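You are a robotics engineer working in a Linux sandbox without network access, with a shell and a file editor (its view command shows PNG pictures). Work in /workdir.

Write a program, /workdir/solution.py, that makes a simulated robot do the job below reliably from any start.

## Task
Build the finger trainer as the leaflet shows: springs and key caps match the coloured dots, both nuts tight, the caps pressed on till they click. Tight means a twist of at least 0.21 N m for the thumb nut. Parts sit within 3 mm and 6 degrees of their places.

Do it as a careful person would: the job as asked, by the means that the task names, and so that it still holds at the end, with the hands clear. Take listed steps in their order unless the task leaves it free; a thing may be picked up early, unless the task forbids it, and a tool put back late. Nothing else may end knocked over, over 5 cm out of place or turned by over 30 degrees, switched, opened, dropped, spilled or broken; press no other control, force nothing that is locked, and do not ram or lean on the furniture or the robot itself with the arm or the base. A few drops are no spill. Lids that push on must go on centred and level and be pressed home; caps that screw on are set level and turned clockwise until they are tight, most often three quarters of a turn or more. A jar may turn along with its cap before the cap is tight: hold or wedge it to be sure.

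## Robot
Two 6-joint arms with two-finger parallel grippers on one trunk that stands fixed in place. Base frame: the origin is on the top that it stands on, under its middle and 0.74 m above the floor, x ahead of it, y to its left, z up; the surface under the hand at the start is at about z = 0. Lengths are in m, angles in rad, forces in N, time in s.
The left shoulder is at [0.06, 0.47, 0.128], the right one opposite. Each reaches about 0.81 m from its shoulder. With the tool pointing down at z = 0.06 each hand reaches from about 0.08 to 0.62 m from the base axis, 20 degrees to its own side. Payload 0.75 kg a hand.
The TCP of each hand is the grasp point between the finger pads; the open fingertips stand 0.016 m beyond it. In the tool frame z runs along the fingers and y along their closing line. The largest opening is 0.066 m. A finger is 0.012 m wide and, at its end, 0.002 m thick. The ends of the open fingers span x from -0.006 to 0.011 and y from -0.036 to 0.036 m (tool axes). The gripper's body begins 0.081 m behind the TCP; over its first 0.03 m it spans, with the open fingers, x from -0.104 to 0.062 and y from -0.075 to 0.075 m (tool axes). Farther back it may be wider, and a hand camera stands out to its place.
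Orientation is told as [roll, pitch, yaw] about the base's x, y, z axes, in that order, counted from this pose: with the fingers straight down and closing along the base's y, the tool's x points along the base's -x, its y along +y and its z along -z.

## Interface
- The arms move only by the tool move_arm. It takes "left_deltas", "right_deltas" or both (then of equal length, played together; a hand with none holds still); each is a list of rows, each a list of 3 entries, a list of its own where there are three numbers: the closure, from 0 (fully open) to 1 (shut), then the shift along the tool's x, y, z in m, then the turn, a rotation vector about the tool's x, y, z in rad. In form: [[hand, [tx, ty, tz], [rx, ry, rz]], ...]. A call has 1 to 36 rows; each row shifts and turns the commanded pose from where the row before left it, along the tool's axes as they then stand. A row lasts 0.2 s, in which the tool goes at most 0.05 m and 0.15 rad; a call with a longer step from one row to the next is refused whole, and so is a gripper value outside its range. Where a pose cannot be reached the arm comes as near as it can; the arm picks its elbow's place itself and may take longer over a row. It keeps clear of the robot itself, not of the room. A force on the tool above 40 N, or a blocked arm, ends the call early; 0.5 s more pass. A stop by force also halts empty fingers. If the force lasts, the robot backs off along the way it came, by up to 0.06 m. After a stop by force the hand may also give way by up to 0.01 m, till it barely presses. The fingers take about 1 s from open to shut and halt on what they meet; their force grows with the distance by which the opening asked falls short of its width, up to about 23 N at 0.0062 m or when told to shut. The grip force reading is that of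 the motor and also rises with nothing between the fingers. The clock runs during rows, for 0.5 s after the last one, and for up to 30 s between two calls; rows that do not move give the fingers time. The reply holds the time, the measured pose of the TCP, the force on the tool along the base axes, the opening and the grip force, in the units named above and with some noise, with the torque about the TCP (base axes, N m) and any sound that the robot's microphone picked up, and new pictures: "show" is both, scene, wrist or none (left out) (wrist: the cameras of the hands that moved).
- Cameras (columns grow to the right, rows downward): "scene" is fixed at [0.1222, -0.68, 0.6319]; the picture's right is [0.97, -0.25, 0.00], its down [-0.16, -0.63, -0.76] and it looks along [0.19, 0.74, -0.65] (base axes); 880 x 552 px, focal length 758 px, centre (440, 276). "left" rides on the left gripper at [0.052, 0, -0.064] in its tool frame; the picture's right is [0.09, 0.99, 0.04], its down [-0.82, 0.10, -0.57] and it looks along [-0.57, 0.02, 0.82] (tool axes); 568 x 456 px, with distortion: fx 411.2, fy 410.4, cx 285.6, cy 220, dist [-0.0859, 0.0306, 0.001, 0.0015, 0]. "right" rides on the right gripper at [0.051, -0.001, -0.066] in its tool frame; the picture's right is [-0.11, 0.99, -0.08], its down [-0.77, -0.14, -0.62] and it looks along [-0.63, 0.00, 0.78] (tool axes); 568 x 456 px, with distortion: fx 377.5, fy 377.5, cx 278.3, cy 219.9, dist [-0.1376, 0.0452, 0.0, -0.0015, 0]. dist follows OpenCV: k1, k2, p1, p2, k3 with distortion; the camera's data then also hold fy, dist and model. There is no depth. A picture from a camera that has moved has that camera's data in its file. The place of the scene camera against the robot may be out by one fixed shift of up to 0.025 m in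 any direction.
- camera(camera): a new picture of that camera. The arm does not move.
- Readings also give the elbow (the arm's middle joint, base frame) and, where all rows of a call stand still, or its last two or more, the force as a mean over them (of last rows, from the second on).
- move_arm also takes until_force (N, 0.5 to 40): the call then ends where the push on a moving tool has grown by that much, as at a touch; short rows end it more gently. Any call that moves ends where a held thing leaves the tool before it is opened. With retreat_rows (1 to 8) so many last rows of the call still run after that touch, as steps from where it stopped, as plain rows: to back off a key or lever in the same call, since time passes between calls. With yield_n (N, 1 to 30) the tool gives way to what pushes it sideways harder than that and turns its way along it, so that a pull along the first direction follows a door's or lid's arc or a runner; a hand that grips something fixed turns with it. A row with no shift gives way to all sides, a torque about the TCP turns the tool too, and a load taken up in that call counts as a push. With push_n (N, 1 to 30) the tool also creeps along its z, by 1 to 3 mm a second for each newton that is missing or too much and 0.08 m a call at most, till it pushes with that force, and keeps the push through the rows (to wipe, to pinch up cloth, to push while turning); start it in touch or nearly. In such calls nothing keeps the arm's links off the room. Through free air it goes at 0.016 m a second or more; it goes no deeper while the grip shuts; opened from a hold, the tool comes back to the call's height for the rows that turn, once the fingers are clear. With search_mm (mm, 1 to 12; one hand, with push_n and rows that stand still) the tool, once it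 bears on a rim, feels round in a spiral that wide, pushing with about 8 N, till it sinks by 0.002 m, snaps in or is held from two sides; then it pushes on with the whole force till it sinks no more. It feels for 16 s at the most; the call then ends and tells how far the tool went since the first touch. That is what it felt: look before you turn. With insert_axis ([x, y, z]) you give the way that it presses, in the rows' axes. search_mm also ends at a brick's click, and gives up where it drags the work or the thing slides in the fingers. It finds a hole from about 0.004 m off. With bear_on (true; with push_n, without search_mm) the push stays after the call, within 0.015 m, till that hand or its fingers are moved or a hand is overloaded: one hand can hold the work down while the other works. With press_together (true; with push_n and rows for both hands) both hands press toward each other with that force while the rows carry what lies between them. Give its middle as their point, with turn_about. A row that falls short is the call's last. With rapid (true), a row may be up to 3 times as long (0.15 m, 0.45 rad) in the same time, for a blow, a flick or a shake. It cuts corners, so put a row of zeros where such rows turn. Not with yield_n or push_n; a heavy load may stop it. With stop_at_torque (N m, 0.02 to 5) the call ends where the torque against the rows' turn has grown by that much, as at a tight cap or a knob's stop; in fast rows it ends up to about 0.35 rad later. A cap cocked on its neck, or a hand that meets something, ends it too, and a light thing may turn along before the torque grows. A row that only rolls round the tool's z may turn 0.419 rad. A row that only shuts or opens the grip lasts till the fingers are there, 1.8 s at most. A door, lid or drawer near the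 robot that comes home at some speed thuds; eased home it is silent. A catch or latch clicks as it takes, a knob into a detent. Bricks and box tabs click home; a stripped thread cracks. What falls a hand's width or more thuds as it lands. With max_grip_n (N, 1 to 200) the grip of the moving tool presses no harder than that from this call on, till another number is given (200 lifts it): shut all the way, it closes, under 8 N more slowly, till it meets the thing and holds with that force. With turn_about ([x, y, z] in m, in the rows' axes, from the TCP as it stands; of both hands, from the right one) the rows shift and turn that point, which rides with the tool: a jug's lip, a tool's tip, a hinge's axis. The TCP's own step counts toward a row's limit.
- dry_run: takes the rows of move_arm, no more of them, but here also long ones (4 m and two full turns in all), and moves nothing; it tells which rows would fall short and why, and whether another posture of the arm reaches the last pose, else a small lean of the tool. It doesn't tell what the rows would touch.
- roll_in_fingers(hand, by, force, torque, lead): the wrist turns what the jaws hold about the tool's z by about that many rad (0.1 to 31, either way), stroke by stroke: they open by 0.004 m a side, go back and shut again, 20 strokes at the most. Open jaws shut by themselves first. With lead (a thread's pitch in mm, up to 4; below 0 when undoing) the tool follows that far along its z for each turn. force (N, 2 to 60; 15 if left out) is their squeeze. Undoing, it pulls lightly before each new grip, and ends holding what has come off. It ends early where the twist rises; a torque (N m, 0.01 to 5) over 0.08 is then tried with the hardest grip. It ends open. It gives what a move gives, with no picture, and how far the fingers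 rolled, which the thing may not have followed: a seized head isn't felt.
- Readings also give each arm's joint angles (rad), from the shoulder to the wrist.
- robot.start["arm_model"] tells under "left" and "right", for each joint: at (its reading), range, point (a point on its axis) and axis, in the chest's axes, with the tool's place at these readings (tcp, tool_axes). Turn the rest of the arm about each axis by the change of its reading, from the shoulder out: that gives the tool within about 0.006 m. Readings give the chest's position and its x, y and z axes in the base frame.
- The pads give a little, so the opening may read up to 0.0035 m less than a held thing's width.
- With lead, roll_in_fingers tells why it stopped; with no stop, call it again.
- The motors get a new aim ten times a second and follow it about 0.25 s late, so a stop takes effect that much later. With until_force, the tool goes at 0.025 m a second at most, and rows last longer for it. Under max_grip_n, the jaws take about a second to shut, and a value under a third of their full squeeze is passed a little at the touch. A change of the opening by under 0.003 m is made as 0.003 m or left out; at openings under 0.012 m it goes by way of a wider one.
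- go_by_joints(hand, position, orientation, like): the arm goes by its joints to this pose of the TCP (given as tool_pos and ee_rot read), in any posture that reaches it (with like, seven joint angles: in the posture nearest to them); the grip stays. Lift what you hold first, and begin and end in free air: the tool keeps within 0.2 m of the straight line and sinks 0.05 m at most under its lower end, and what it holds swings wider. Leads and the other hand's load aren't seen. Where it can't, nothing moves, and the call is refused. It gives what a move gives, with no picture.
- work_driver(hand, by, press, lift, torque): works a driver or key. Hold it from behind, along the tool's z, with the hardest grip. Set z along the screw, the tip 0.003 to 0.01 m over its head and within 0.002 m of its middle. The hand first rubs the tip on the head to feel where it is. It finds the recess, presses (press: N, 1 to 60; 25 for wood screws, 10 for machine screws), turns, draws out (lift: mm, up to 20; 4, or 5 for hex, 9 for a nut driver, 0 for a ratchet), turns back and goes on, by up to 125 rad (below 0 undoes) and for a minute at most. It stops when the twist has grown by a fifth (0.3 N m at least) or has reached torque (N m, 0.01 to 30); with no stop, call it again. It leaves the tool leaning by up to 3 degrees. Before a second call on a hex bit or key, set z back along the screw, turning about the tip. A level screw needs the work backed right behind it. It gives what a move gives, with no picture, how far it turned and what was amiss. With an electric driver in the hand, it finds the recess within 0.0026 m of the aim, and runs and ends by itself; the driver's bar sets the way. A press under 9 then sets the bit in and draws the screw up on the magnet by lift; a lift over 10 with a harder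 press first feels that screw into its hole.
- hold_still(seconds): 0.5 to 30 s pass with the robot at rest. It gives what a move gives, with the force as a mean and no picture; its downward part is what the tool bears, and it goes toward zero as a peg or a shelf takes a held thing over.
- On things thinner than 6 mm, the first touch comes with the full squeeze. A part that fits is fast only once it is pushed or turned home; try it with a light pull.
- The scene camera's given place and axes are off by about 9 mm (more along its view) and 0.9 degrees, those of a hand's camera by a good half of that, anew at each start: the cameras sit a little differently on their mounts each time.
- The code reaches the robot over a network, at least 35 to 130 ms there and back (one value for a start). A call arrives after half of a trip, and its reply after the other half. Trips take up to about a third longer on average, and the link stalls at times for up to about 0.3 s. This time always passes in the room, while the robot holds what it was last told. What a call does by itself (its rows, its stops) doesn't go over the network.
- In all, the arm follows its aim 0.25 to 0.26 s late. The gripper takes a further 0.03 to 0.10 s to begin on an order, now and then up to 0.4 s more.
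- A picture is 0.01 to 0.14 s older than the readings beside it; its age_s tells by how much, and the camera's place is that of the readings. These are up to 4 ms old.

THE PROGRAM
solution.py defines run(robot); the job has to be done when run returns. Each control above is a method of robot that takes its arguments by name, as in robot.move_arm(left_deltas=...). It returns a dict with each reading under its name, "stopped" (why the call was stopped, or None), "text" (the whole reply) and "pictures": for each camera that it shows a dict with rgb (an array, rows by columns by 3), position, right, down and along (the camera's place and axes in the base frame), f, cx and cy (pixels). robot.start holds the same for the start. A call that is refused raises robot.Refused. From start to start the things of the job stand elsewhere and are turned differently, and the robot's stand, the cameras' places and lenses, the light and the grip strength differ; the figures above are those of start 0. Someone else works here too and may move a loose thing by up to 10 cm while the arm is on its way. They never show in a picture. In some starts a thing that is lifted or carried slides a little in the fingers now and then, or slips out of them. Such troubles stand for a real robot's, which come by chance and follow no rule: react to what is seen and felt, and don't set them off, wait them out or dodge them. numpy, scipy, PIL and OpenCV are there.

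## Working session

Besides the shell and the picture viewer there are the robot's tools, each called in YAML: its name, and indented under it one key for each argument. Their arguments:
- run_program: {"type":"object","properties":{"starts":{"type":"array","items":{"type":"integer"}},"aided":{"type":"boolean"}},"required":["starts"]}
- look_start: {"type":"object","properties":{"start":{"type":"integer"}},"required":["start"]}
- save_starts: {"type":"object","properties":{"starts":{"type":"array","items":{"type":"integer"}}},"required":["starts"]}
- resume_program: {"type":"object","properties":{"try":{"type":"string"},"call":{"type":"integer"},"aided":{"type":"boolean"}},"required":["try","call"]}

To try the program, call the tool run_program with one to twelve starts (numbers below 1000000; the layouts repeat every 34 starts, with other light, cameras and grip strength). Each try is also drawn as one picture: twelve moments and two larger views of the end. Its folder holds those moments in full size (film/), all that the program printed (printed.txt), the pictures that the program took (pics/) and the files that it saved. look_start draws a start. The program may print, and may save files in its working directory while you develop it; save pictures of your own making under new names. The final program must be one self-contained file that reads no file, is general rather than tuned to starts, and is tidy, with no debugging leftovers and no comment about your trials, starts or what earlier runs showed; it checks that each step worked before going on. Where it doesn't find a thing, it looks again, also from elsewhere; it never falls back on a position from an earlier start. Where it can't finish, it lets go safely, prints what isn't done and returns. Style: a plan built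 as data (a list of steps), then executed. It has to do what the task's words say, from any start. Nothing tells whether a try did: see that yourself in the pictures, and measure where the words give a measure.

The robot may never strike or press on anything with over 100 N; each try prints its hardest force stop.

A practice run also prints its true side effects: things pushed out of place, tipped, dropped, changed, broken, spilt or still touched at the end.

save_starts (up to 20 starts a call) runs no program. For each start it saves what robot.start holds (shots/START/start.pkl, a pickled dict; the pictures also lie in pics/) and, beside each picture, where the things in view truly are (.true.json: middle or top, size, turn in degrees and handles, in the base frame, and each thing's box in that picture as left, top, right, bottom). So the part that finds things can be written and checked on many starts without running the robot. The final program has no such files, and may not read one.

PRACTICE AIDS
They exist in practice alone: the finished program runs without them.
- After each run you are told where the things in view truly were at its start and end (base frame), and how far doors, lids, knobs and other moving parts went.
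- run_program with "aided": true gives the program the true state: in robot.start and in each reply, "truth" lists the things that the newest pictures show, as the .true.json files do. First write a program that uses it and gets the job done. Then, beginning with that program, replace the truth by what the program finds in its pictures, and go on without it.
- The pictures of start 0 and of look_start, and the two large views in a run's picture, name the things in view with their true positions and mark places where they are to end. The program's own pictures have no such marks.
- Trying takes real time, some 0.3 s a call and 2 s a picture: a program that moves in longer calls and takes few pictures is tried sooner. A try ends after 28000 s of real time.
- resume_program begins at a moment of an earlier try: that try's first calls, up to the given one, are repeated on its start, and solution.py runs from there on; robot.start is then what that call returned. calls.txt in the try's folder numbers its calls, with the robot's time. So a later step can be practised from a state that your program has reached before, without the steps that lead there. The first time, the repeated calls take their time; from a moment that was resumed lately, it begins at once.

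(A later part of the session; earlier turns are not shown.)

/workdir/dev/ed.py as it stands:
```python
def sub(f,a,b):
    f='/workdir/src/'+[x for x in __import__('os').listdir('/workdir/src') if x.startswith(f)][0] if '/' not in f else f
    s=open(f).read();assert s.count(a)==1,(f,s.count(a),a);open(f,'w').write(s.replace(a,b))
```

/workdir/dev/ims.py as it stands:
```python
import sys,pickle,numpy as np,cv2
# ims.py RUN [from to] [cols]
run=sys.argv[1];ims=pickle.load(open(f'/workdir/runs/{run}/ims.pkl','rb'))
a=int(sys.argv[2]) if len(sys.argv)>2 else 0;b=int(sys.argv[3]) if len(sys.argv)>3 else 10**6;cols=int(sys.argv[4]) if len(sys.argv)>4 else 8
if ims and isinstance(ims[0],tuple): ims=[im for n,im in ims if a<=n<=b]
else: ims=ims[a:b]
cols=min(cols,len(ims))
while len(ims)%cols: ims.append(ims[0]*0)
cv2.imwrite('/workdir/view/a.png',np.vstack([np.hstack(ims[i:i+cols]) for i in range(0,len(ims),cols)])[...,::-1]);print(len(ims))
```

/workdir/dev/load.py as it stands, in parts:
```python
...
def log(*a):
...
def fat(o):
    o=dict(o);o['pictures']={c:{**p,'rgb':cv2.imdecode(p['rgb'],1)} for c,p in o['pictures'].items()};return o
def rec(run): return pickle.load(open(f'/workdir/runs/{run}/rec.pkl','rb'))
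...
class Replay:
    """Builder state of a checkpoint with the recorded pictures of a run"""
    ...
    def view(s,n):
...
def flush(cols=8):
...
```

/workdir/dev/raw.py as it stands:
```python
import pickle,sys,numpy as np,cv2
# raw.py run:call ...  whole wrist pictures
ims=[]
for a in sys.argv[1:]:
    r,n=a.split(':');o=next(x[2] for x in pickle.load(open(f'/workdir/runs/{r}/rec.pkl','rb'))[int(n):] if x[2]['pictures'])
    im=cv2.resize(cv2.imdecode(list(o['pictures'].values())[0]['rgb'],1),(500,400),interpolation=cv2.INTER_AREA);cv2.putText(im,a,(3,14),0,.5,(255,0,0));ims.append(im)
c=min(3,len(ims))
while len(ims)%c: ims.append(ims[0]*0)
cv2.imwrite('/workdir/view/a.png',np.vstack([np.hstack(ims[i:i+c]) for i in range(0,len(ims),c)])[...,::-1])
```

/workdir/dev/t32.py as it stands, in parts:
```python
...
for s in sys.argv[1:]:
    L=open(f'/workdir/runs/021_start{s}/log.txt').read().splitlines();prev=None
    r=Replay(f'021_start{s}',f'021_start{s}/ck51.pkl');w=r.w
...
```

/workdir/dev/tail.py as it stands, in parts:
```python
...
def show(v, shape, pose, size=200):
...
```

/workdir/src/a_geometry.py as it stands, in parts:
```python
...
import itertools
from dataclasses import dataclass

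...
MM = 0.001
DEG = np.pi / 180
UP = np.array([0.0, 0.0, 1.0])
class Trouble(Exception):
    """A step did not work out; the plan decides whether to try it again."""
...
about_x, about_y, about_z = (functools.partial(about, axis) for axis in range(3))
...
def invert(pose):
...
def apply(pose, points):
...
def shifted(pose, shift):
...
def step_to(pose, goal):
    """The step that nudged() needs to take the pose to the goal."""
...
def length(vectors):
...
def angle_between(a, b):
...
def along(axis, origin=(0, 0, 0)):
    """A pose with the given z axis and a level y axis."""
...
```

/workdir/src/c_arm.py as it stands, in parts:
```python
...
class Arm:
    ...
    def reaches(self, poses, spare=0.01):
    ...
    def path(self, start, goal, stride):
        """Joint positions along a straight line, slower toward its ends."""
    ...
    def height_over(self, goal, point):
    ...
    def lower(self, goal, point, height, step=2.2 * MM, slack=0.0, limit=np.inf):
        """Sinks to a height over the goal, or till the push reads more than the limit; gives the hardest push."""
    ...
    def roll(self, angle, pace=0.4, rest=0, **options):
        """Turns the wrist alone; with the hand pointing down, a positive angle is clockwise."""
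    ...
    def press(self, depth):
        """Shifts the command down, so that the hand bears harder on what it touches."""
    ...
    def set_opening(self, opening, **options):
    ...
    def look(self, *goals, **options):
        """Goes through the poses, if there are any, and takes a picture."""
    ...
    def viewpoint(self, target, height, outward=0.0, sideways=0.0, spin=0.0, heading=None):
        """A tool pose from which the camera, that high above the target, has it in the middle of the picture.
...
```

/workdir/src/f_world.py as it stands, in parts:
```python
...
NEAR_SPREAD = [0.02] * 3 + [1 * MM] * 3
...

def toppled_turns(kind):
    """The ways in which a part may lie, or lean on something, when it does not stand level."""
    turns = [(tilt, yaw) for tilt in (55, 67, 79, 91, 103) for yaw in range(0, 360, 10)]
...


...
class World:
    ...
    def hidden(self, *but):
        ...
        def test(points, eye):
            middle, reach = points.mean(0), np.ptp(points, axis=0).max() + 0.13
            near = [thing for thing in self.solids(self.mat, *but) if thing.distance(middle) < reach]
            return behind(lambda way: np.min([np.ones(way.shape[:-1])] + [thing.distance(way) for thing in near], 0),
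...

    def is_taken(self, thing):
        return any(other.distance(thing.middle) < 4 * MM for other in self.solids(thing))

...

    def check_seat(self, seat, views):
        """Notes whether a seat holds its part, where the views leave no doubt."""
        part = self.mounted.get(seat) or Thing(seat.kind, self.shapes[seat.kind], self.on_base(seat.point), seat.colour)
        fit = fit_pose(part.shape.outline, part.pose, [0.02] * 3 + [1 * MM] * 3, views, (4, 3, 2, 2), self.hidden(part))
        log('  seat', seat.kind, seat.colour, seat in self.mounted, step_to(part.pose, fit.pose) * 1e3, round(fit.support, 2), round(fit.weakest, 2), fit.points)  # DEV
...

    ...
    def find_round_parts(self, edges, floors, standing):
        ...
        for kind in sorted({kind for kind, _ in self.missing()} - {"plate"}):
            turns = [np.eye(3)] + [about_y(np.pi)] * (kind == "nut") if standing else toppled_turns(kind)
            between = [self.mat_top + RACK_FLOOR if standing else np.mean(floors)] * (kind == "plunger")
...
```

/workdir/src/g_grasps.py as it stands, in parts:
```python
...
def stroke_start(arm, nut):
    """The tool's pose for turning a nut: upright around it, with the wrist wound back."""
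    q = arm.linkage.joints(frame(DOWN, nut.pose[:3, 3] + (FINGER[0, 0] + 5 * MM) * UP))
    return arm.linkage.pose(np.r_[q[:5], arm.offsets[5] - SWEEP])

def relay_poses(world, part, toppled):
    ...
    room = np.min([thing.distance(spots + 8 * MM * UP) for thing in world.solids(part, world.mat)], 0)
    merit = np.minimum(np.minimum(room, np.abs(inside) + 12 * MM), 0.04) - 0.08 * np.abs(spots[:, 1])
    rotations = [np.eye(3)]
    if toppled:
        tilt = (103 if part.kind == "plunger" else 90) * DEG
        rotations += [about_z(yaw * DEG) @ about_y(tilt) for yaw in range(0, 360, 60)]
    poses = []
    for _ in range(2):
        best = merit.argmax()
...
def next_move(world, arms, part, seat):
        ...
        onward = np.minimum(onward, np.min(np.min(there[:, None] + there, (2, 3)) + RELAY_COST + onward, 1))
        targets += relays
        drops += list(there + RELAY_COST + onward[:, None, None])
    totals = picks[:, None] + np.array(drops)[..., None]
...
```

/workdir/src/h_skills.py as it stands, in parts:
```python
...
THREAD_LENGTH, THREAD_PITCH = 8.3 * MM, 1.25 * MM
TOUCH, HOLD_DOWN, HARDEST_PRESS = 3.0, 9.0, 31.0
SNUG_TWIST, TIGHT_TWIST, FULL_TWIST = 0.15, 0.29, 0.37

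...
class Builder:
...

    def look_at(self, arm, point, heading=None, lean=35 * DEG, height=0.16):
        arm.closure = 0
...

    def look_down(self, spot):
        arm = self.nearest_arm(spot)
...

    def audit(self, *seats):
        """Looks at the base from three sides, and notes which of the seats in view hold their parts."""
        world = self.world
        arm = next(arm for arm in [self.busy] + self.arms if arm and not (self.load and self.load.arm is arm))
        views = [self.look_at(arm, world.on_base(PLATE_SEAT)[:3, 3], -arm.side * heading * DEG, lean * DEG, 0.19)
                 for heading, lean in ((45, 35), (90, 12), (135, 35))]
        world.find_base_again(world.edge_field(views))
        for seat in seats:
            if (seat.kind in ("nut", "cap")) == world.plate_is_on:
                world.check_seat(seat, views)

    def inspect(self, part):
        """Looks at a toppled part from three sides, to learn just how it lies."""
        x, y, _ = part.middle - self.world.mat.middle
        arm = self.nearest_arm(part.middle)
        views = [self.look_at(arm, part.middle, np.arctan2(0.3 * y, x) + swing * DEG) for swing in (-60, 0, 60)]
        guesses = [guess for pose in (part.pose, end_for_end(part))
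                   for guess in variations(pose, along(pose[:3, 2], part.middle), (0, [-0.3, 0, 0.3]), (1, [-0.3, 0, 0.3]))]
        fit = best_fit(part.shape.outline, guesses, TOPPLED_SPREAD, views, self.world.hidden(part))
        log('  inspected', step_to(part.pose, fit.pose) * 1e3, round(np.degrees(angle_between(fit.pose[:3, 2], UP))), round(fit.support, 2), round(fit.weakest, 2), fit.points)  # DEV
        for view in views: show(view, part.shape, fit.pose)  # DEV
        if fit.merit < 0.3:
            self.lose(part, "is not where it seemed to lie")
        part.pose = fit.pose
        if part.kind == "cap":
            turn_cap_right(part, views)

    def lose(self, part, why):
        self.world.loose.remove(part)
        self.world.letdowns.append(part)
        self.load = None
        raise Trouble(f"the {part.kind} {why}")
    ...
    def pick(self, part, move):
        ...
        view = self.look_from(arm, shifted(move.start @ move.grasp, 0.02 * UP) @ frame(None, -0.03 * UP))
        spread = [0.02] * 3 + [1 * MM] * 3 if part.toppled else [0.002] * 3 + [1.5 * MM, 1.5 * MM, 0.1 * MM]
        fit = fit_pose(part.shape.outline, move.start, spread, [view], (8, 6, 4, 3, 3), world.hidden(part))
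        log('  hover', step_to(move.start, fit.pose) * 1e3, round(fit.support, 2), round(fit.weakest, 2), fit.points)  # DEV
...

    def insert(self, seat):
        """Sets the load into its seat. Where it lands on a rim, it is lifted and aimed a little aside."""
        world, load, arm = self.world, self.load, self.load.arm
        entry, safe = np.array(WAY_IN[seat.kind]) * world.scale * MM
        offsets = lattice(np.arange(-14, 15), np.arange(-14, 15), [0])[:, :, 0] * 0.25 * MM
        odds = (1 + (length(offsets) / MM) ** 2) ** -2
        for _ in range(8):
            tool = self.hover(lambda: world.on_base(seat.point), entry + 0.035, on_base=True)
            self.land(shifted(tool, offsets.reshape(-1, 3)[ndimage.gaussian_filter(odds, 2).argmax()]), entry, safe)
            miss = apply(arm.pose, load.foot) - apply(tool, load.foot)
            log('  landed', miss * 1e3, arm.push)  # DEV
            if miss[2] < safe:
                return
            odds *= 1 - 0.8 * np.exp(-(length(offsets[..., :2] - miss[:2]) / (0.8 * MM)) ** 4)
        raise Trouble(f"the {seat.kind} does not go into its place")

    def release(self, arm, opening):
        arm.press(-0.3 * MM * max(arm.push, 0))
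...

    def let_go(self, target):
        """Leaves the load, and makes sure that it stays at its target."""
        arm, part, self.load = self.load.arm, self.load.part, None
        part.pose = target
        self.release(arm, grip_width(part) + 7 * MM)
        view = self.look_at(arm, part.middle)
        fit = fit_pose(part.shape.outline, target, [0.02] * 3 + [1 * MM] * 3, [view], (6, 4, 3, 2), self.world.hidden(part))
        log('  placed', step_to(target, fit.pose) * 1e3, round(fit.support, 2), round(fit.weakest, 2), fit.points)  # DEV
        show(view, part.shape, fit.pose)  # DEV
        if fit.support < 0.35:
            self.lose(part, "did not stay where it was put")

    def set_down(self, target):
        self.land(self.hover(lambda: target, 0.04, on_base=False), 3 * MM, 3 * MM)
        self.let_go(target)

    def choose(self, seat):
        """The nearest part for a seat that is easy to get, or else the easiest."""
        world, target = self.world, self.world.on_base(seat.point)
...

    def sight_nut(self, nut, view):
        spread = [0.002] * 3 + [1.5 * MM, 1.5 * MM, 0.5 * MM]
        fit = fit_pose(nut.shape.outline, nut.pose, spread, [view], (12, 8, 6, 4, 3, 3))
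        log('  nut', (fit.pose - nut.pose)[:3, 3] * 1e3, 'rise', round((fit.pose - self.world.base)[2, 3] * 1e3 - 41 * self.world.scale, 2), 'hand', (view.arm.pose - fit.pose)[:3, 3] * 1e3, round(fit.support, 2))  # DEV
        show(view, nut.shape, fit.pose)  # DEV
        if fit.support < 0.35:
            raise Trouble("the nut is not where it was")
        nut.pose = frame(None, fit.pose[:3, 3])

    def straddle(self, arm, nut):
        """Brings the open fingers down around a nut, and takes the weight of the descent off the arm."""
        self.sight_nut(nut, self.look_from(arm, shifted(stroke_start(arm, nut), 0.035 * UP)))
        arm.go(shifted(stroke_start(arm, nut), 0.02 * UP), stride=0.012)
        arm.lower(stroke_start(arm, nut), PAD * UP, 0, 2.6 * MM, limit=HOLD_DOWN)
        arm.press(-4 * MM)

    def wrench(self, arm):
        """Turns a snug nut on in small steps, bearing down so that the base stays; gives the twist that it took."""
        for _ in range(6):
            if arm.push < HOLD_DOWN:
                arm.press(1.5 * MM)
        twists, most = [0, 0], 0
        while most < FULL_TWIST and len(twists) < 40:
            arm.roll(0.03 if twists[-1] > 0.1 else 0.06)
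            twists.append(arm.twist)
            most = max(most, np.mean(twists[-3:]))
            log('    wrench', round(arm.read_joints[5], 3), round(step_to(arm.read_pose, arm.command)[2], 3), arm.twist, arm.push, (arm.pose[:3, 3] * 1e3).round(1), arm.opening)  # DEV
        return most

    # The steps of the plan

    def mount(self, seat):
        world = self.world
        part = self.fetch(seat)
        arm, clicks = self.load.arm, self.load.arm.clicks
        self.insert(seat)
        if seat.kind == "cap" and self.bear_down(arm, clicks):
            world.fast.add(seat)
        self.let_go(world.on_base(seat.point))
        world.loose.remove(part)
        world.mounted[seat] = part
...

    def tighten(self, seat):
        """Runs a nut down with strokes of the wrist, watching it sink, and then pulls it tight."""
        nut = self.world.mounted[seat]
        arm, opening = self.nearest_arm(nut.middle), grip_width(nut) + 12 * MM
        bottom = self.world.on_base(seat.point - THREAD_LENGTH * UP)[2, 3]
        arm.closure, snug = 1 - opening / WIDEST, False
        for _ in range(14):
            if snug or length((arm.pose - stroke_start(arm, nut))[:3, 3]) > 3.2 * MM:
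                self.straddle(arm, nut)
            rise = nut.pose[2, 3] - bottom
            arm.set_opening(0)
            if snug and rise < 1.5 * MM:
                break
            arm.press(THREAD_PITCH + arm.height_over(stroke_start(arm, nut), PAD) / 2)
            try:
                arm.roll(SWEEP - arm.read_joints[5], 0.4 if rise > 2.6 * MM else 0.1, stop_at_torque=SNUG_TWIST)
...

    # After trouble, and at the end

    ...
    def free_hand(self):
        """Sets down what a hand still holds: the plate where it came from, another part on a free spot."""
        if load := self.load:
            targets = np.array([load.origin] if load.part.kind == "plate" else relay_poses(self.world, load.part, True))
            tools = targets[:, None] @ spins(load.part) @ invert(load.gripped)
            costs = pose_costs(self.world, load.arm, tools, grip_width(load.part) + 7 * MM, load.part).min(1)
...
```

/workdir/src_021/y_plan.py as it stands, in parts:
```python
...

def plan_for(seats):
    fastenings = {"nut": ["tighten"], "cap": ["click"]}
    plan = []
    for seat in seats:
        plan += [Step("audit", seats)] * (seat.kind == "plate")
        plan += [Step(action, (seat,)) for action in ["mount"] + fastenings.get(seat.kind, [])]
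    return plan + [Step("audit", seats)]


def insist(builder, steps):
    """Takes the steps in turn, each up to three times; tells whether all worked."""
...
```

```bash
cd /workdir && dev/lg 021_start11 185 294 | cut -c1-130; dev/lg 021_start11 200 225 -s | grep sink; python dev/ims.py 021_start11 185 294 7; cp view/a.png view/b.png; python dev/raw.py 021_start11:200 021_start11:214 021_start11:246
```

```text
[185 376] placed [2.98 -7.98 -0 0.61 0.11 -0.41] 0.76 0.52 79
[185 376] CHECKPOINT
[185 376] STEP mount yellow spring
[189 396] inspected [-63.77 491.22 12 -3.92 2.33 0.11] 95 0.53 0.42 236
[189 396] MOVE spring yellow left [223.98 242.95 -0.12] tilt 95 pitch -60 cost 4.8 
[190 412] hover [-22.23 36.23 -0.01 1.84 -0.75 0.02] 0.57 0.35 63
[198 420] gripped 0.0163 0.0171 29.5 [-9.11 -6.13 -2.34 -0.53 0.75 -0.68]
[200 427] slid? [-2.71 253.6 0.28 -8.19 -0.22 -1 ] 0.4 0.51
[200 427] in hand [-4.86 5.19 -0 0.37 0.05 -0.06] 0.61 0.19 41 0.0162 
[200 427] base [-0.04 -0.31 5.99 -1.77 0.93 0.1 ] 0.41 12
[212 438] landed [0.48 -0.68 9.03] 6.7
[213 441] slid? [-4.66 126.95 0.29 -2.25 0.63 -0.34] 0.44 0.47
[213 441] in hand [-3.46 1.19 -0 0.17 0.61 -0.06] 0.61 0.28 40 0.0162 
[213 441] base [-0.05 0.28 -0.37 0.02 -0.08 -0.17] 0.52 12
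[225 452] landed [0.79 -1.32 8.84] 6.7
[226 455] slid? [-1.61 132.99 0.09 -4.91 0.19 -0.82] 0.43 0.48
[226 455] in hand [-4.8 -0.41 0 0.28 0.43 -0.03] 0.62 0.24 40 0.0162 
[226 455] base [-0.05 0.3 -1.09 0.2 -0.2 -0.17] 0.52 12
[233 462] landed [0.44 -1.27 8.92] 6.4
[234 465] slid? [-3.07 125.13 0.18 -5.32 0.04 -0.92] 0.43 0.45
[234 465] in hand [-7.11 -0.24 0 0.23 0.28 -0.03] 0.61 0.26 40 0.0162 
[234 465] base [-0.08 0.38 -0.84 0.02 -0.18 -0.21] 0.54 12
[245 476] landed [0.44 -0.12 8.77] 6.8
[246 478] slid? [-1.93 131.42 0.11 -2.2 0.63 -0.37] 0.44 0.52
[246 478] in hand [-4.96 0.99 -0 0.27 0.28 -0.03] 0.58 0.3 41 0.0162 
[246 478] base [-0.13 0.63 -0.86 -0.08 -0.2 -0.37] 0.52 12
[258 490] landed [0.5 0.03 8.87] 7.4
[259 492] slid? [-2.77 129.63 0.17 -2.46 0.26 -0.33] 0.41 0.47
[259 492] in hand [-5.59 -0.13 0 0.31 0.29 -0.02] 0.62 0.21 41 0.0162 
[259 492] base [-0.11 0.65 -1.6 0.23 -0.3 -0.37] 0.48 12
[269 502] landed [1.4 -2.35 8.84] 6.5
[270 505] slid? [-7.4 -0.21 0 0.3 0.17 -0.01] 0.45 0.45
[270 505] in hand [-7.4 -0.21 0 0.3 0.17 -0.01] 0.64 0.27 41 0.0162 
[270 505] base [-0.11 0.47 -0.21 -0.21 -0.09 -0.29] 0.53 12
[281 515] landed [0.2 -1.24 8.99] 8.1
[282 518] slid? [-2.85 128.52 0.18 -2.36 0.43 -0.3 ] 0.43 0.46
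[282 518] in hand [-4.69 0.97 -0 0.25 0.38 -0 ] 0.58 0.27 40 0.0162 
[282 518] base [-0.11 0.56 -0.39 -0.16 -0.12 -0.34] 0.53 12
[294 529] landed [0.36 -1.17 8.92] 8.3
[294 529] TROUBLE mount yellow spring the spring does not go into its place
[294 529] CHECKPOINT
[294 529] STEP check_hand
[202 430] sink [-0.81 -0.53 21.63] [2 6 -3] 3.3
[203 431] sink [-0.76 -0.43 17.62] [2 6 2] 2.7
[204 432] sink [-0.89 0.86 14.52] [-1 5 5] 2.2
[205 432] sink [-0.05 0.72 11.6 ] [-1 6 7] 1.9
[206 433] sink [-0.1 0.46 10.9 ] [-1 5 3] 2.7
[207 434] sink [-0.04 0.67 10 ] [-4 5 1] 2.5
[208 435] sink [0.09 0.63 8.9 ] [-3 2 3] 4.4
[209 436] sink [0.29 0.73 8.91] [-2 0 1] 4.0
[210 436] sink [0.56 0.59 8.92] [-1 -2 -3] 4.7
[211 437] sink [0.73 0.32 8.92] [-2 -2 -6] 3.6
[212 438] sink [0.82 0.18 9.03] [-0 -5 -7] 6.7
[215 444] sink [-1.14 -0.73 21.83] [1 5 -0] 3.0
[216 445] sink [-0.89 -0.62 20.93] [4 5 2] 3.0
[217 446] sink [-0.76 0.35 18.43] [3 4 5] 2.5
[218 447] sink [-2.02 1.28 12.11] [-8 3 7] 0.7
[219 447] sink [-0.77 0.9 10 ] [-9 3 6] 1.4
[220 448] sink [0.45 0.29 10 ] [-2 3 1] 2.3
[221 449] sink [0.69 0.27 9 ] [-1 1 4] 4.2
[222 450] sink [0.97 0.3 9.01] [-1 0 2] 3.8
[223 451] sink [1.64 0.14 8.91] [2 -0 -3] 3.5
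[224 451] sink [1.72 0.13 8.83] [3 -9 -4] 6.0
[225 452] sink [1.75 0.12 8.84] [5 -12 -4] 6.7
14
```

View /workdir/view/b.png

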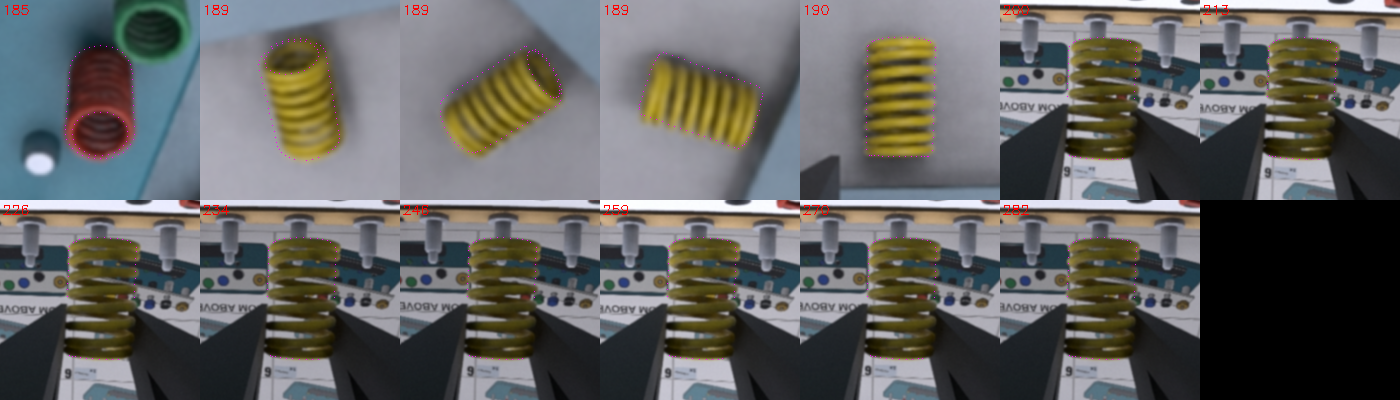

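View /workdir/view/a.png

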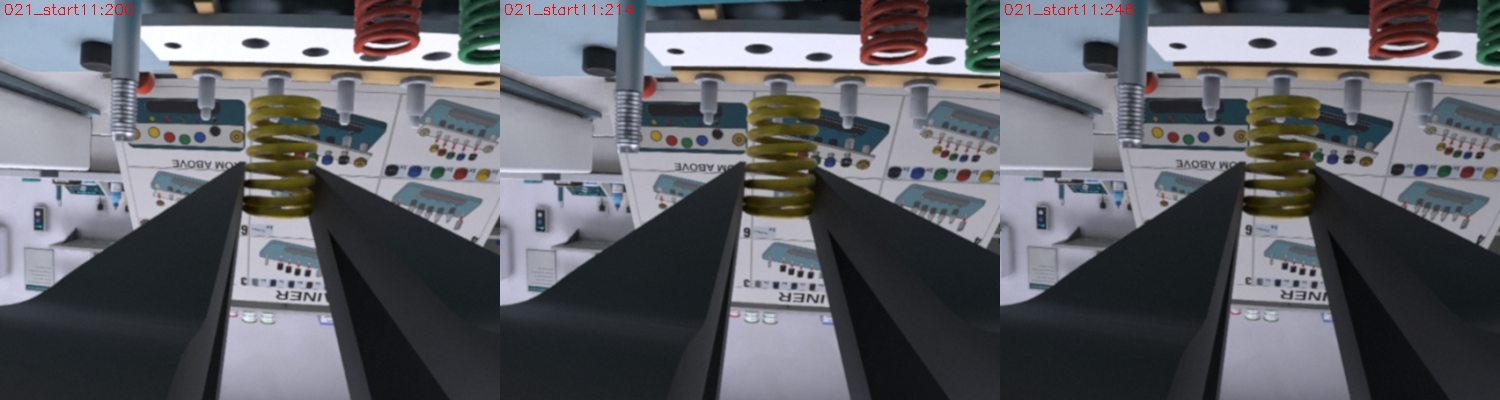

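```bash
cd /workdir && python - <<'E'
import sys;sys.path.insert(0,'dev')
from ed import sub
sub('f','''def toppled_turns(kind):
''','''def level_spread(pose, yaw, shift):
    """The covariance, in the pose's own axes, of a thing that can only turn and shift on a level floor."""
    axes = np.kron(np.eye(2), pose[:3, :3])
    return axes.T @ np.diag(np.square([0.003, 0.003, yaw, shift, shift, 0.2 * MM])) @ axes


def standing_turns(kind):
    return [np.eye(3)] + [about_y(np.pi)] * (kind == "nut")


def lying_turns(kind, step):
    """The ways in which a part lies flat on a floor; a plunger rests on its collar and its pin."""
    return [about_z(yaw * DEG) @ about_y((103 if kind == "plunger" else 90) * DEG) for yaw in range(0, 360, step)]


def toppled_turns(kind):
''')
sub('f','''turns = [np.eye(3)] + [about_y(np.pi)] * (kind == "nut") if standing else toppled_turns(kind)''','''turns = standing_turns(kind) if standing else toppled_turns(kind)''')
sub('f','self.solids(self.mat, *but) if','self.solids(*but) if')
sub('f','''    def check_seat(self, seat, views):
''','''    def refit(self, part, views):
        """Finds from close views how a part lies, even if it has rolled; a fit that rests on a floor counts more."""
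        shape, (x, y, _) = part.shape, part.middle
        edges = EdgeField(views, (x - 0.06, y - 0.06, self.table), (x + 0.06, y + 0.06, self.table + 0.06))
        guesses = [(guess, TOPPLED_SPREAD, 0) for pose in (part.pose, end_for_end(part)) for guess in
                   variations(pose, along(pose[:3, 2], part.middle), (0, [-0.3, 0, 0.3]), (1, [-0.3, 0, 0.3]))]
        for floor in (self.table, self.mat_top):
            for turns in (standing_turns(part.kind), lying_turns(part.kind, 10)):
                found = edges.search(shape.outline, [resting(shape, rotation, floor) for rotation in turns], 5)
                guesses += [(pose, level_spread(pose, 0.1, 2 * MM), 0.04) for _, pose in found]
        fits = [(fit_pose(shape.outline, pose, spread, views, (6, 5, 3, 3), self.hidden(part)), bonus)
                for pose, spread, bonus in guesses]
        return max(fits, key=lambda pair: pair[0].merit + pair[1] - self.is_taken(replace(part, pose=pair[0].pose), part))[0]

    def check_seat(self, seat, views):
''')
sub('a','from dataclasses import dataclass','from dataclasses import dataclass, replace')
sub('f','''    def is_taken(self, thing):
        return any(other.distance(thing.middle) < 4 * MM for other in self.solids(thing))''','''    def is_taken(self, thing, *but):
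        return any(other.distance(thing.middle) < 4 * MM for other in self.solids(*but))''')
sub('g','''    rotations = [np.eye(3)]
    if toppled:
        tilt = (103 if part.kind == "plunger" else 90) * DEG
        rotations += [about_z(yaw * DEG) @ about_y(tilt) for yaw in range(0, 360, 60)]
    poses = []
    for _ in range(2):''','''    rotations, poses = [np.eye(3)] + lying_turns(part.kind, 60) * int(toppled), []
    for _ in range(3):''')
sub('g','''0.04) - 0.08 * np.abs(spots[:, 1])
''','''0.04) - 0.08 * np.abs(spots[:, 1])
    merit += 0.016 * (inside > 0.025)  # parts show best against the mat
''')
sub('g','''        targets += relays
''','''        onward += [0.7 * (world.mat.distance(pose[:3, 3]) > 0.016) for pose in relays]
        targets += relays
''')
E
cd dev && cat > t33.py <<'E'
from load import *
import re
for s in sys.argv[1:]:
    L=open(f'/workdir/runs/021_start{s}/log.txt').read().splitlines();N=lambda l:int(l[1:].split()[0])
    for i,l in enumerate(L):
        if 'inspected' in l and 'MOVE' in L[i+1]:
            ck=[N(m) for m in L[:i] if 'CHECKPOINT' in m][-1]
            if any('MOVE' in m and N(m)>ck for m in L[:i]): continue
            r=Replay(f'021_start{s}',f'021_start{s}/ck{ck}.pkl');w=r.w;w.leaflet=None
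            mid=np.array([float(x) for x in re.search(r'\w \[([^]]*)\]',L[i+1])[1].split()])/1e3
            p=min(w.loose,key=lambda p:length(p.middle-mid))
            V=[r.view(n) for n in range(ck+1,N(l)+1) if r.R[n][2]['pictures']][-3:];t=time.time()
            f=w.refit(p,V);q=replace(p,pose=f.pose)
            print(s,N(l),p.kind,'survey',round(np.degrees(angle_between(p.pose[:3,2],UP))),'old',l.split(']')[-1],'new',round(np.degrees(angle_between(f.pose[:3,2],UP)),1),round(f.support,2),round(f.weakest,2),f.points,(q.middle-mid)*1e3,'%.0fs'%(time.time()-t),flush=True)
            for v in V: show(v,p.shape,f.pose,160)
flush(9)
E
python t33.py 0 1 3 4 5 9 11 14 19
```

```text
0 126 spring survey 91 old  86 0.75 0.69 241 new 85.9 0.75 0.69 228 [-0.04  0.06 -0.08] 2s
1 149 spring survey 85 old  88 0.77 0.68 205 new 90.0 0.77 0.67 213 [ 0.02 -0.03 -0.02] 2s
1 851 cap survey 33 old  38 0.85 0.78 170 new 38.2 0.85 0.78 170 [0.01 0.02 0.02] 1s
1 952 cap survey 58 old  70 0.67 0.56 166 new 0.0 0.8 0.63 139 [-0.16 -0.6  -0.67] 2s
1 1206 cap survey 73 old  95 0.79 0.75 193 new 94.5 0.79 0.75 194 [ 0.03  0.06 -0.08] 4s
3 348 plunger survey 81 old  74 0.73 0.59 357 new 74.1 0.72 0.55 351 [-0.03 -0.02 -0.04] 3s
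4 321 plunger survey 56 old  57 0.75 0.63 333 new 56.3 0.75 0.62 331 [ 0.04 -0.   -0.02] 2s
5 178 spring survey 88 old  87 0.69 0.65 238 new 85.3 0.7 0.64 241 [ 0.1  -0.01  0.39] 2s
9 378 plunger survey 98 old  99 0.55 0.38 309 new 102.9 0.52 0.34 298 [-0.93 -0.23  0.84] 2s
9 513 plunger survey 100 old  99 0.6 0.42 307 new 99.5 0.6 0.43 307 [-0.01  0.01 -0.02] 2s
11 56 spring survey 65 old  93 0.74 0.69 236 new 92.6 0.74 0.69 234 [-0.03  0.07 -0.02] 2s
11 189 spring survey 67 old  95 0.53 0.42 236 new 90.1 0.71 0.64 236 [-1.14  0.14  0.15] 2s
14 381 plunger survey 65 old  65 0.67 0.48 325 new 65.0 0.67 0.46 314 [-0.02  0.01 -0.07] 2s
14 445 plunger survey 79 old  72 0.47 0.32 334 new 81.7 0.56 0.44 328 [ 0.37  0.91 -4.14] 2s
14 479 plunger survey 103 old  102 0.72 0.69 288 new 103.0 0.72 0.68 283 [-0.15 -0.02  0.13] 2s
14 524 plunger survey 103 old  102 0.72 0.68 285 new 103.0 0.72 0.66 283 [-0.22 -0.01  0.25] 2s
19 440 spacer survey 91 old  90 0.71 0.64 313 new 90.1 0.72 0.62 283 [-0.11 -0.18  0.48] 1s
```

View /workdir/view/a.png

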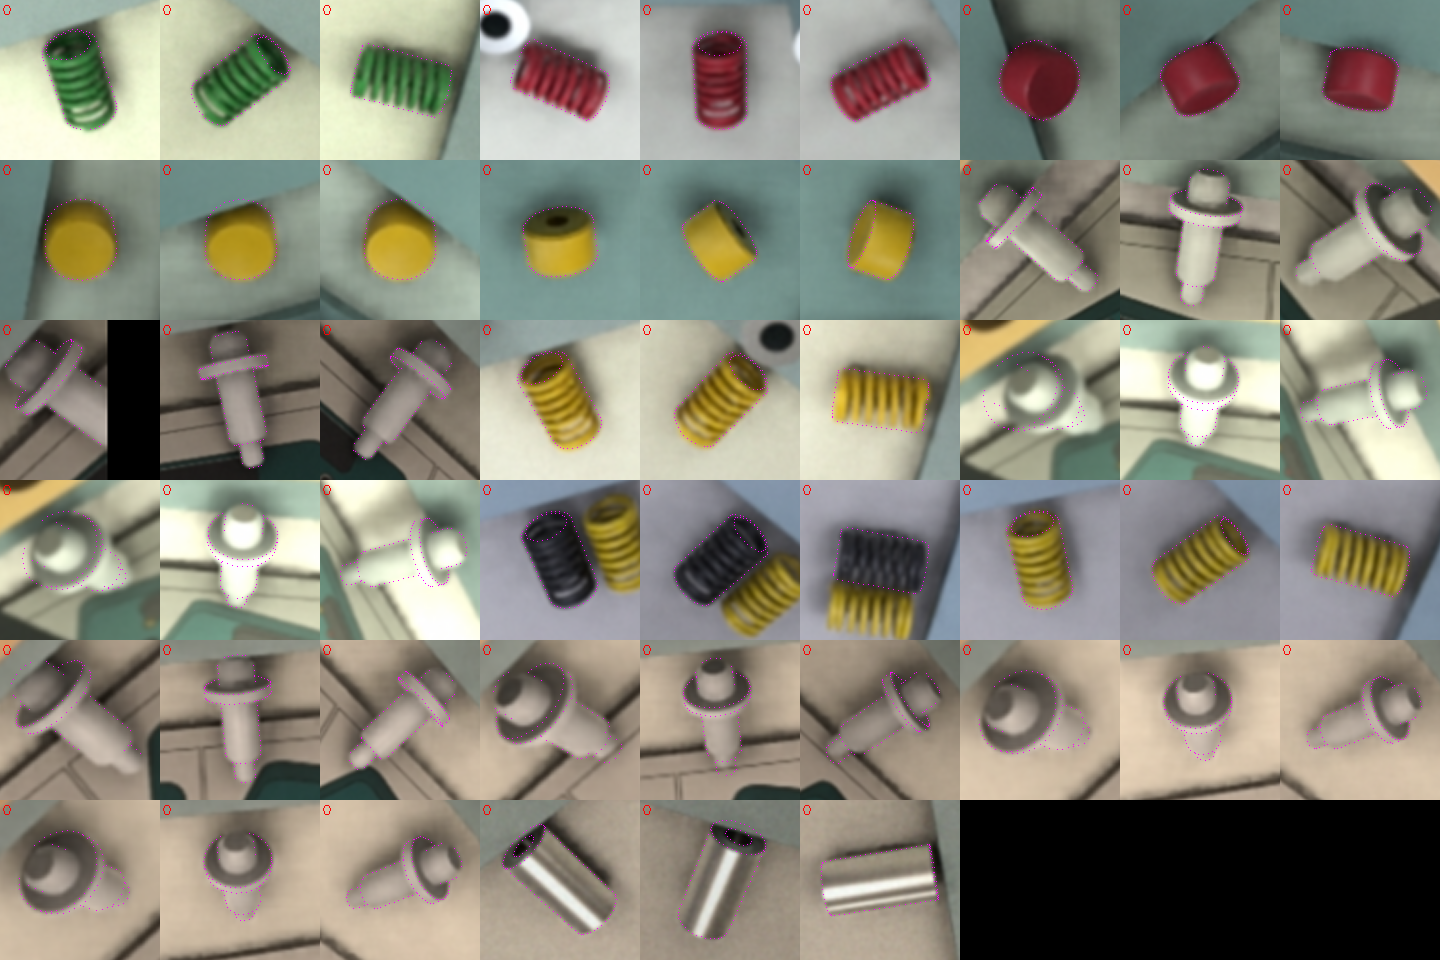

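```bash
cd /workdir && python - <<'E'
import sys,re;sys.path.insert(0,'dev')
from ed import sub
def between(f,a,b,new):
    p='/workdir/src/'+f;s=open(p).read();i=s.index(a);j=s.index(b,i);open(p,'w').write(s[:i]+new+s[j:])
between('f_world.py','    def refit(','    def check_seat','''    def refit(self, part, views):
        """Finds from close views how a part lies, even if it has rolled; a fit that rests on a floor counts more."""
        shape, hidden, (x, y, _) = part.shape, self.hidden(part), part.middle
        tilts = [(axis, [-0.3, 0, 0.3]) for axis in (0, 1)]
        guesses = [guess for pose in (part.pose, end_for_end(part))
                   for guess in variations(pose, along(pose[:3, 2], part.middle), *tilts)]
        fits = [free := best_fit(shape.outline, guesses, TOPPLED_SPREAD, views, hidden)]
        edges = EdgeField(views, (x - 0.06, y - 0.06, self.table), (x + 0.06, y + 0.06, self.table + 0.06))
        ways = standing_turns(part.kind), lying_turns(part.kind, 10)
        for floor, turns in itertools.product((self.table, self.mat_top), ways):
            poses = [resting(shape, rotation, floor) for rotation in turns]
            nearest = max(poses, key=lambda pose: pose[:3, 2] @ free.pose[:3, 2])
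            guesses = [pose for _, pose in edges.search(shape.outline, poses, 5)]
            for pose in guesses + [shifted(nearest, replace(part, pose=free.pose).middle * (1, 1, 0))]:
                if not self.is_taken(replace(part, pose=pose), part):
                    fits.append(best_fit(shape.outline, [pose], level_spread(pose, 0.1, 2 * MM), views, hidden))
        return max(fits, key=lambda fit: fit.merit + 0.04 * (fit is not free))

    def centre_on_pin(self, seat, views):
        """The plungers have play in the plate, so a cap's seat is put where its plunger's pin is seen."""
        plunger = min((part for part in self.mounted.values() if part.kind == "plunger"),
                      key=lambda part: part.distance(self.on_base(seat.point)[:3, 3]))
        spread = [0.02, 0.02, 0.001, 0.7 * MM, 0.7 * MM, 0.4 * MM]
        fit = fit_pose(plunger.shape.outline, plunger.pose, spread, views, (5, 4, 3, 2, 2), self.hidden(plunger))
        log('  pin', apply(invert(plunger.pose) @ fit.pose, plunger.shape.height * UP)[:2] * 1e3, round(fit.support, 2))  # DEV
        if fit.support > 0.3:
            seat.point[:2] = apply(invert(self.base) @ fit.pose, plunger.shape.height * UP)[:2] / self.scale

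''')
sub('f','[0.02] * 3 + [1 * MM] * 3, views, (4, 3, 2, 2), self.hidden(part))','NEAR_SPREAD, views, (5, 4, 3, 2, 2), self.hidden(part))')

between('h_skills.py','    def audit(','    def lose(','''    def audit(self, *seats):
        """Looks at the base from three sides, and notes which of the seats in view hold their parts."""
        world, middle = self.world, self.world.on_base(PLATE_SEAT)[:3, 3]
        arm = next(arm for arm in [self.nearest_arm(middle)] + self.arms if not (self.load and self.load.arm is arm))
        views = [self.look_at(arm, middle, -arm.side * heading * DEG, lean * DEG, 0.19)
                 for heading, lean in ((45, 35), (90, 12), (130, 35))]
        world.find_base_again(world.edge_field(views))
        for seat in seats:
            if (seat.kind in ("nut", "cap")) == world.plate_is_on:
                world.check_seat(seat, views)
                if seat.kind == "cap" and seat not in world.mounted:
                    world.centre_on_pin(seat, views)

    def inspect(self, part):
        """Looks at a toppled part from three sides, to learn just how it lies."""
        x, y, _ = part.middle - self.world.mat.middle
        arm = self.nearest_arm(part.middle)
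        headings = np.arctan2(0.3 * y, x) + np.arange(-70, 71, 10) * DEG
        easy = [heading for heading in headings if arm.reaches(self.viewpoint(arm, part.middle, heading))]
        views = [self.look_at(arm, part.middle, heading)
                 for heading in np.quantile(easy if len(easy) > 5 else headings, (0, 0.5, 1))]
        fit = self.world.refit(part, views)
        log('  inspected', len(easy), step_to(part.pose, fit.pose) * 1e3, round(np.degrees(angle_between(fit.pose[:3, 2], UP))), round(fit.support, 2), round(fit.weakest, 2), fit.points)  # DEV
        for view in views: show(view, part.shape, fit.pose)  # DEV
        if fit.merit < 0.3:
            self.lose(part, "is not where it seemed to lie")
        part.pose = fit.pose
        if part.kind == "cap":
            turn_cap_right(part, views)

''')
between('h_skills.py','    def look_at(','    def look_down','''    def viewpoint(self, arm, point, heading=None, lean=35 * DEG, height=0.16):
        return arm.viewpoint(point, max(height, self.world.table + 0.205 - point[2]), lean, heading=heading)

    def look_at(self, arm, point, *how):
        arm.closure = 0
        return self.look_from(arm, self.viewpoint(arm, point, *how))

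''')
sub('h','''        spread = [0.02] * 3 + [1 * MM] * 3 if part.toppled else [0.002] * 3 + [1.5 * MM, 1.5 * MM, 0.1 * MM]
''','''        spread = level_spread(move.start, 0.02 if part.toppled else 0.002, 1.5 * MM)
''')
sub('f','[0.003, 0.003, yaw, shift, shift, 0.2 * MM]','[0.002, 0.002, yaw, shift, shift, 0.1 * MM]')
between('h_skills.py','    def insert(','    def release','''    def insert(self, seat):
        """Sets the load into its seat. Where it lands on a rim, it is lifted and aimed farther out on a spiral."""
        world, load, arm = self.world, self.load, self.load.arm
        entry, safe = np.array(WAY_IN[seat.kind]) * world.scale * MM
        count, pace = (10, 0.6 * MM) if load.gripped[2, 2] < -0.7 else (4, 1 * MM)
        for attempt in range(count):
            tool = self.hover(lambda: world.on_base(seat.point), entry + 0.035, on_base=True)
            self.land(shifted(tool, about_z(2.4 * attempt)[0] * pace * np.sqrt(attempt)), entry, safe)
            height = arm.height_over(tool, load.foot)
            log('  landed', (apply(arm.pose, load.foot) - apply(tool, load.foot)) * 1e3, arm.push)  # DEV
            if height < safe:
                return
            if attempt and height > entry + 5 * MM:
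                break
        raise Trouble(f"the {seat.kind} does not go into its place")

''')
between('h_skills.py','    def let_go(','    def choose','''    def let_go(self, target):
        """Leaves the load, and makes sure that it stays; one that is laid down may roll, and is sought later."""
        arm, part, self.load = self.load.arm, self.load.part, None
        part.pose = target
        self.release(arm, grip_width(part) + 7 * MM)
        if not part.toppled:
            view = self.look_at(arm, part.middle)
            fit = fit_pose(part.shape.outline, target, NEAR_SPREAD, [view], (6, 4, 3, 2), self.world.hidden(part))
            log('  placed', step_to(target, fit.pose) * 1e3, round(fit.support, 2), round(fit.weakest, 2), fit.points)  # DEV
            show(view, part.shape, fit.pose)  # DEV
            if fit.support < 0.35:
                self.lose(part, "did not stay where it was put")

    def set_down(self, target):
        self.land(self.hover(lambda: target, 0.04, on_base=False), 3 * MM, 3 * MM)
        self.let_go(target)

''')
between('h_skills.py','    def sight_nut(','    # The steps of the plan','''    def sight_nut(self, nut, view):
        """Takes the nut's height from the view; if the nut has shifted sideways, so has the whole base."""
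        spread = [0.002] * 3 + [1.5 * MM, 1.5 * MM, 0.5 * MM]
        fit = fit_pose(nut.shape.outline, nut.pose, spread, [view], (12, 8, 6, 4, 3, 3))
        log('  nut', (fit.pose - nut.pose)[:3, 3] * 1e3, 'rise', round((fit.pose - self.world.base)[2, 3] * 1e3 - 41 * self.world.scale, 2), 'hand', (view.arm.pose - fit.pose)[:3, 3] * 1e3, round(fit.support, 2))  # DEV
        show(view, nut.shape, fit.pose)  # DEV
        if fit.support < 0.35:
            raise Trouble("the nut is not where it was")
        self.world.move_base(shifted(self.world.base, (fit.pose - nut.pose)[:3, 3]))
        nut.pose[2, 3] = fit.pose[2, 3]

    def straddle(self, arm, nut):
        """Brings the open fingers down around a nut, and takes the weight of the descent off the arm."""
        self.sight_nut(nut, self.look_from(arm, shifted(stroke_start(arm, nut), 0.035 * UP)))
        arm.go(shifted(stroke_start(arm, nut), 0.02 * UP), stride=0.012)
        arm.lower(stroke_start(arm, nut), PAD * UP, 0, 2.6 * MM, limit=BUMP)
        arm.press(-4 * MM)

    def run_down(self, arm, nut, bottom):
        """Spins a nut down with strokes of the wrist, watching it sink, till it is snug on the plate."""
        self.straddle(arm, nut)
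        for _ in range(14):
            pace = 0.4 if nut.pose[2, 3] - bottom > 2.6 * MM else 0.1
            arm.set_opening(0)
            arm.press(THREAD_PITCH + arm.height_over(stroke_start(arm, nut), PAD) / 2)
            try:
                arm.roll(SWEEP - arm.read_joints[5], pace, stop_at_torque=SNUG_TWIST)
                snug = False
            except Stopped:
                arm.press(-5 * MM)
                snug = True
            log('  stroke', round(arm.read_joints[5], 2), arm.twist, arm.push)  # DEV
            nut.pose[2, 3] -= THREAD_PITCH * (arm.read_joints[5] + SWEEP) / (2 * np.pi)
            arm.set_opening(grip_width(nut) + 12 * MM)
            if not snug:
                arm.roll(-SWEEP - arm.read_joints[5], rest=1, show="wrist")
                self.sight_nut(nut, arm.look())
            if snug or length((arm.pose - stroke_start(arm, nut))[:3, 3]) > 3.2 * MM:
                self.straddle(arm, nut)
            if snug and nut.pose[2, 3] - bottom < 1.5 * MM:
                return
        raise Trouble("the nut does not run down")

    def wrench(self, arm, bottom):
        """Turns a snug nut on in small steps, while the fingertips are clear of the plate; gives the twist it took."""
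        arm.set_opening(0)
        twists, most = [0, 0], 0
        while most < FULL_TWIST and len(twists) < 32:
            arm.roll(0.03 if twists[-1] > 0.1 else 0.06)
            log('    wrench', round(arm.read_joints[5], 3), round(step_to(arm.read_pose, arm.command)[2], 3), arm.twist, arm.push, (arm.pose[:3, 3] * 1e3).round(1), arm.opening)  # DEV
            if arm.pose[2, 3] - FINGER[0, 0] < bottom + 1.5 * MM:
                break
            twists.append(arm.twist)
            most = max(most, np.mean(twists[-3:]))
        log('  WRENCHED', round(most, 2), 'tips', round((arm.pose[2, 3] - FINGER[0, 0] - bottom) * 1e3, 1), len(twists) - 2)  # DEV
        return most

''')
between('h_skills.py','    def tighten(','    # After trouble','''    def tighten(self, seat):
        """Runs a nut down and pulls it tight, with a new grip if the fingers slip round it too soon."""
        nut, bottom = self.world.mounted[seat], self.world.on_base(seat.point - THREAD_LENGTH * UP)[2, 3]
        arm, opening = self.nearest_arm(nut.middle), grip_width(nut) + 12 * MM
        arm.closure = 1 - opening / WIDEST
        for _ in range(3):
            self.run_down(arm, nut, bottom)
            twist = self.wrench(arm, bottom)
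            self.release(arm, opening)
            if twist > TIGHT_TWIST:
                self.world.fast.add(seat)
                return
        raise Trouble("the nut did not take the full twist")

''')
p='/workdir/src/h_skills.py';s=open(p).read().replace('HOLD_DOWN','BUMP').replace('0.15, 0.29, 0.37','0.15, 0.3, 0.35');open(p,'w').write(s)
sub('h','''        """Sets down what a hand still holds: the plate where it came from, another part on a free spot."""
        if load := self.load:
            targets = np.array([load.origin] if load.part.kind == "plate" else relay_poses(self.world, load.part, True))
''','''        """Sets down what a hand still holds, upright if it can: where it came from, or on a free spot."""
        if load := self.load:
            spots = [] if load.part.kind == "plate" else relay_poses(self.world, load.part, True)
            targets = np.array([load.origin] + spots)
''')
sub('g','(FINGER[0, 0] + 5 * MM)','(FINGER[0, 0] + 5.5 * MM)')
between('y_plan.py','def plan_for','def insist','''def plan_for(seats):
    """Each part is mounted and made fast. All is looked over before the plate hides it, after each nut, and last."""
    actions = {"plate": ["audit", "mount"], "nut": ["mount", "tighten", "audit"], "cap": ["mount", "click"]}
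    plan = [Step(action, seats if action == "audit" else [seat])
            for seat in seats for action in actions.get(seat.kind, ["mount"])]
    return plan + [Step("audit", seats)]


''')
E
./build.sh && python dev/lint.py; cd dev; python t33.py 0 1 5 9 11 14 19
```

```text
1887 solution.py
undefined set()
unused ['__getattr__', '__init__', '__str__', 'audit', 'check_hand', 'click', 'free_hand', 'layer', 'restore', 'survey', 'tighten', 'withdraw'] ['audit', 'check_hand', 'click', 'free_hand', 'hsv', 'restore', 'survey', 'tighten', 'withdraw']
long lines [194, 570, 709, 908, 1101, 1109, 1127, 1176, 1455, 1492, 1495, 1508, 1517, 1580, 1609, 1632, 1677, 1682, 1837, 1839, 1855, 1856, 1858, 1864, 1887]
0 126 spring survey 91 old  86 0.75 0.69 241 new 94.0 0.75 0.69 232 [-0.   -0.01 -0.  ] 2s
1 149 spring survey 85 old  88 0.77 0.68 205 new 90.0 0.77 0.67 213 [ 0.01 -0.07  0.05] 2s
1 851 cap survey 33 old  38 0.85 0.78 170 new 37.8 0.85 0.78 170 [-0.  0.  0.] 1s
1 952 cap survey 58 old  70 0.67 0.56 166 new 0.0 0.8 0.63 139 [-0.16 -0.61 -0.71] 1s
1 1206 cap survey 73 old  95 0.79 0.75 193 new 94.7 0.79 0.75 193 [ 0. -0. -0.] 2s
5 178 spring survey 88 old  87 0.69 0.65 238 new 90.0 0.66 0.61 241 [ 0.08 -0.07  0.23] 2s
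9 378 plunger survey 98 old  99 0.55 0.38 309 new 99.1 0.55 0.38 309 [ 0.  0. -0.] 2s
9 513 plunger survey 100 old  99 0.6 0.42 307 new 99.4 0.6 0.42 307 [0.01 0.01 0.  ] 2s
11 56 spring survey 65 old  93 0.74 0.69 236 new 90.0 0.73 0.64 235 [ 0.01 -0.22  0.41] 2s
11 189 spring survey 67 old  95 0.53 0.42 236 new 90.1 0.71 0.64 236 [-1.12  0.08  0.3 ] 1s
14 381 plunger survey 65 old  65 0.67 0.48 325 new 65.0 0.67 0.45 314 [-0.03  0.01 -0.06] 2s
14 445 plunger survey 79 old  72 0.47 0.32 334 new 103.0 0.54 0.33 286 [-2.34  0.96 -6.74] 2s
14 479 plunger survey 103 old  102 0.72 0.69 288 new 103.0 0.72 0.67 283 [-0.22 -0.03  0.27] 2s
14 524 plunger survey 103 old  102 0.72 0.68 285 new 103.0 0.72 0.65 280 [-0.32 -0.01  0.41] 2s
19 440 spacer survey 91 old  90 0.71 0.64 313 new 90.0 0.72 0.67 289 [-0.06 -0.23  0.69] 1s
```

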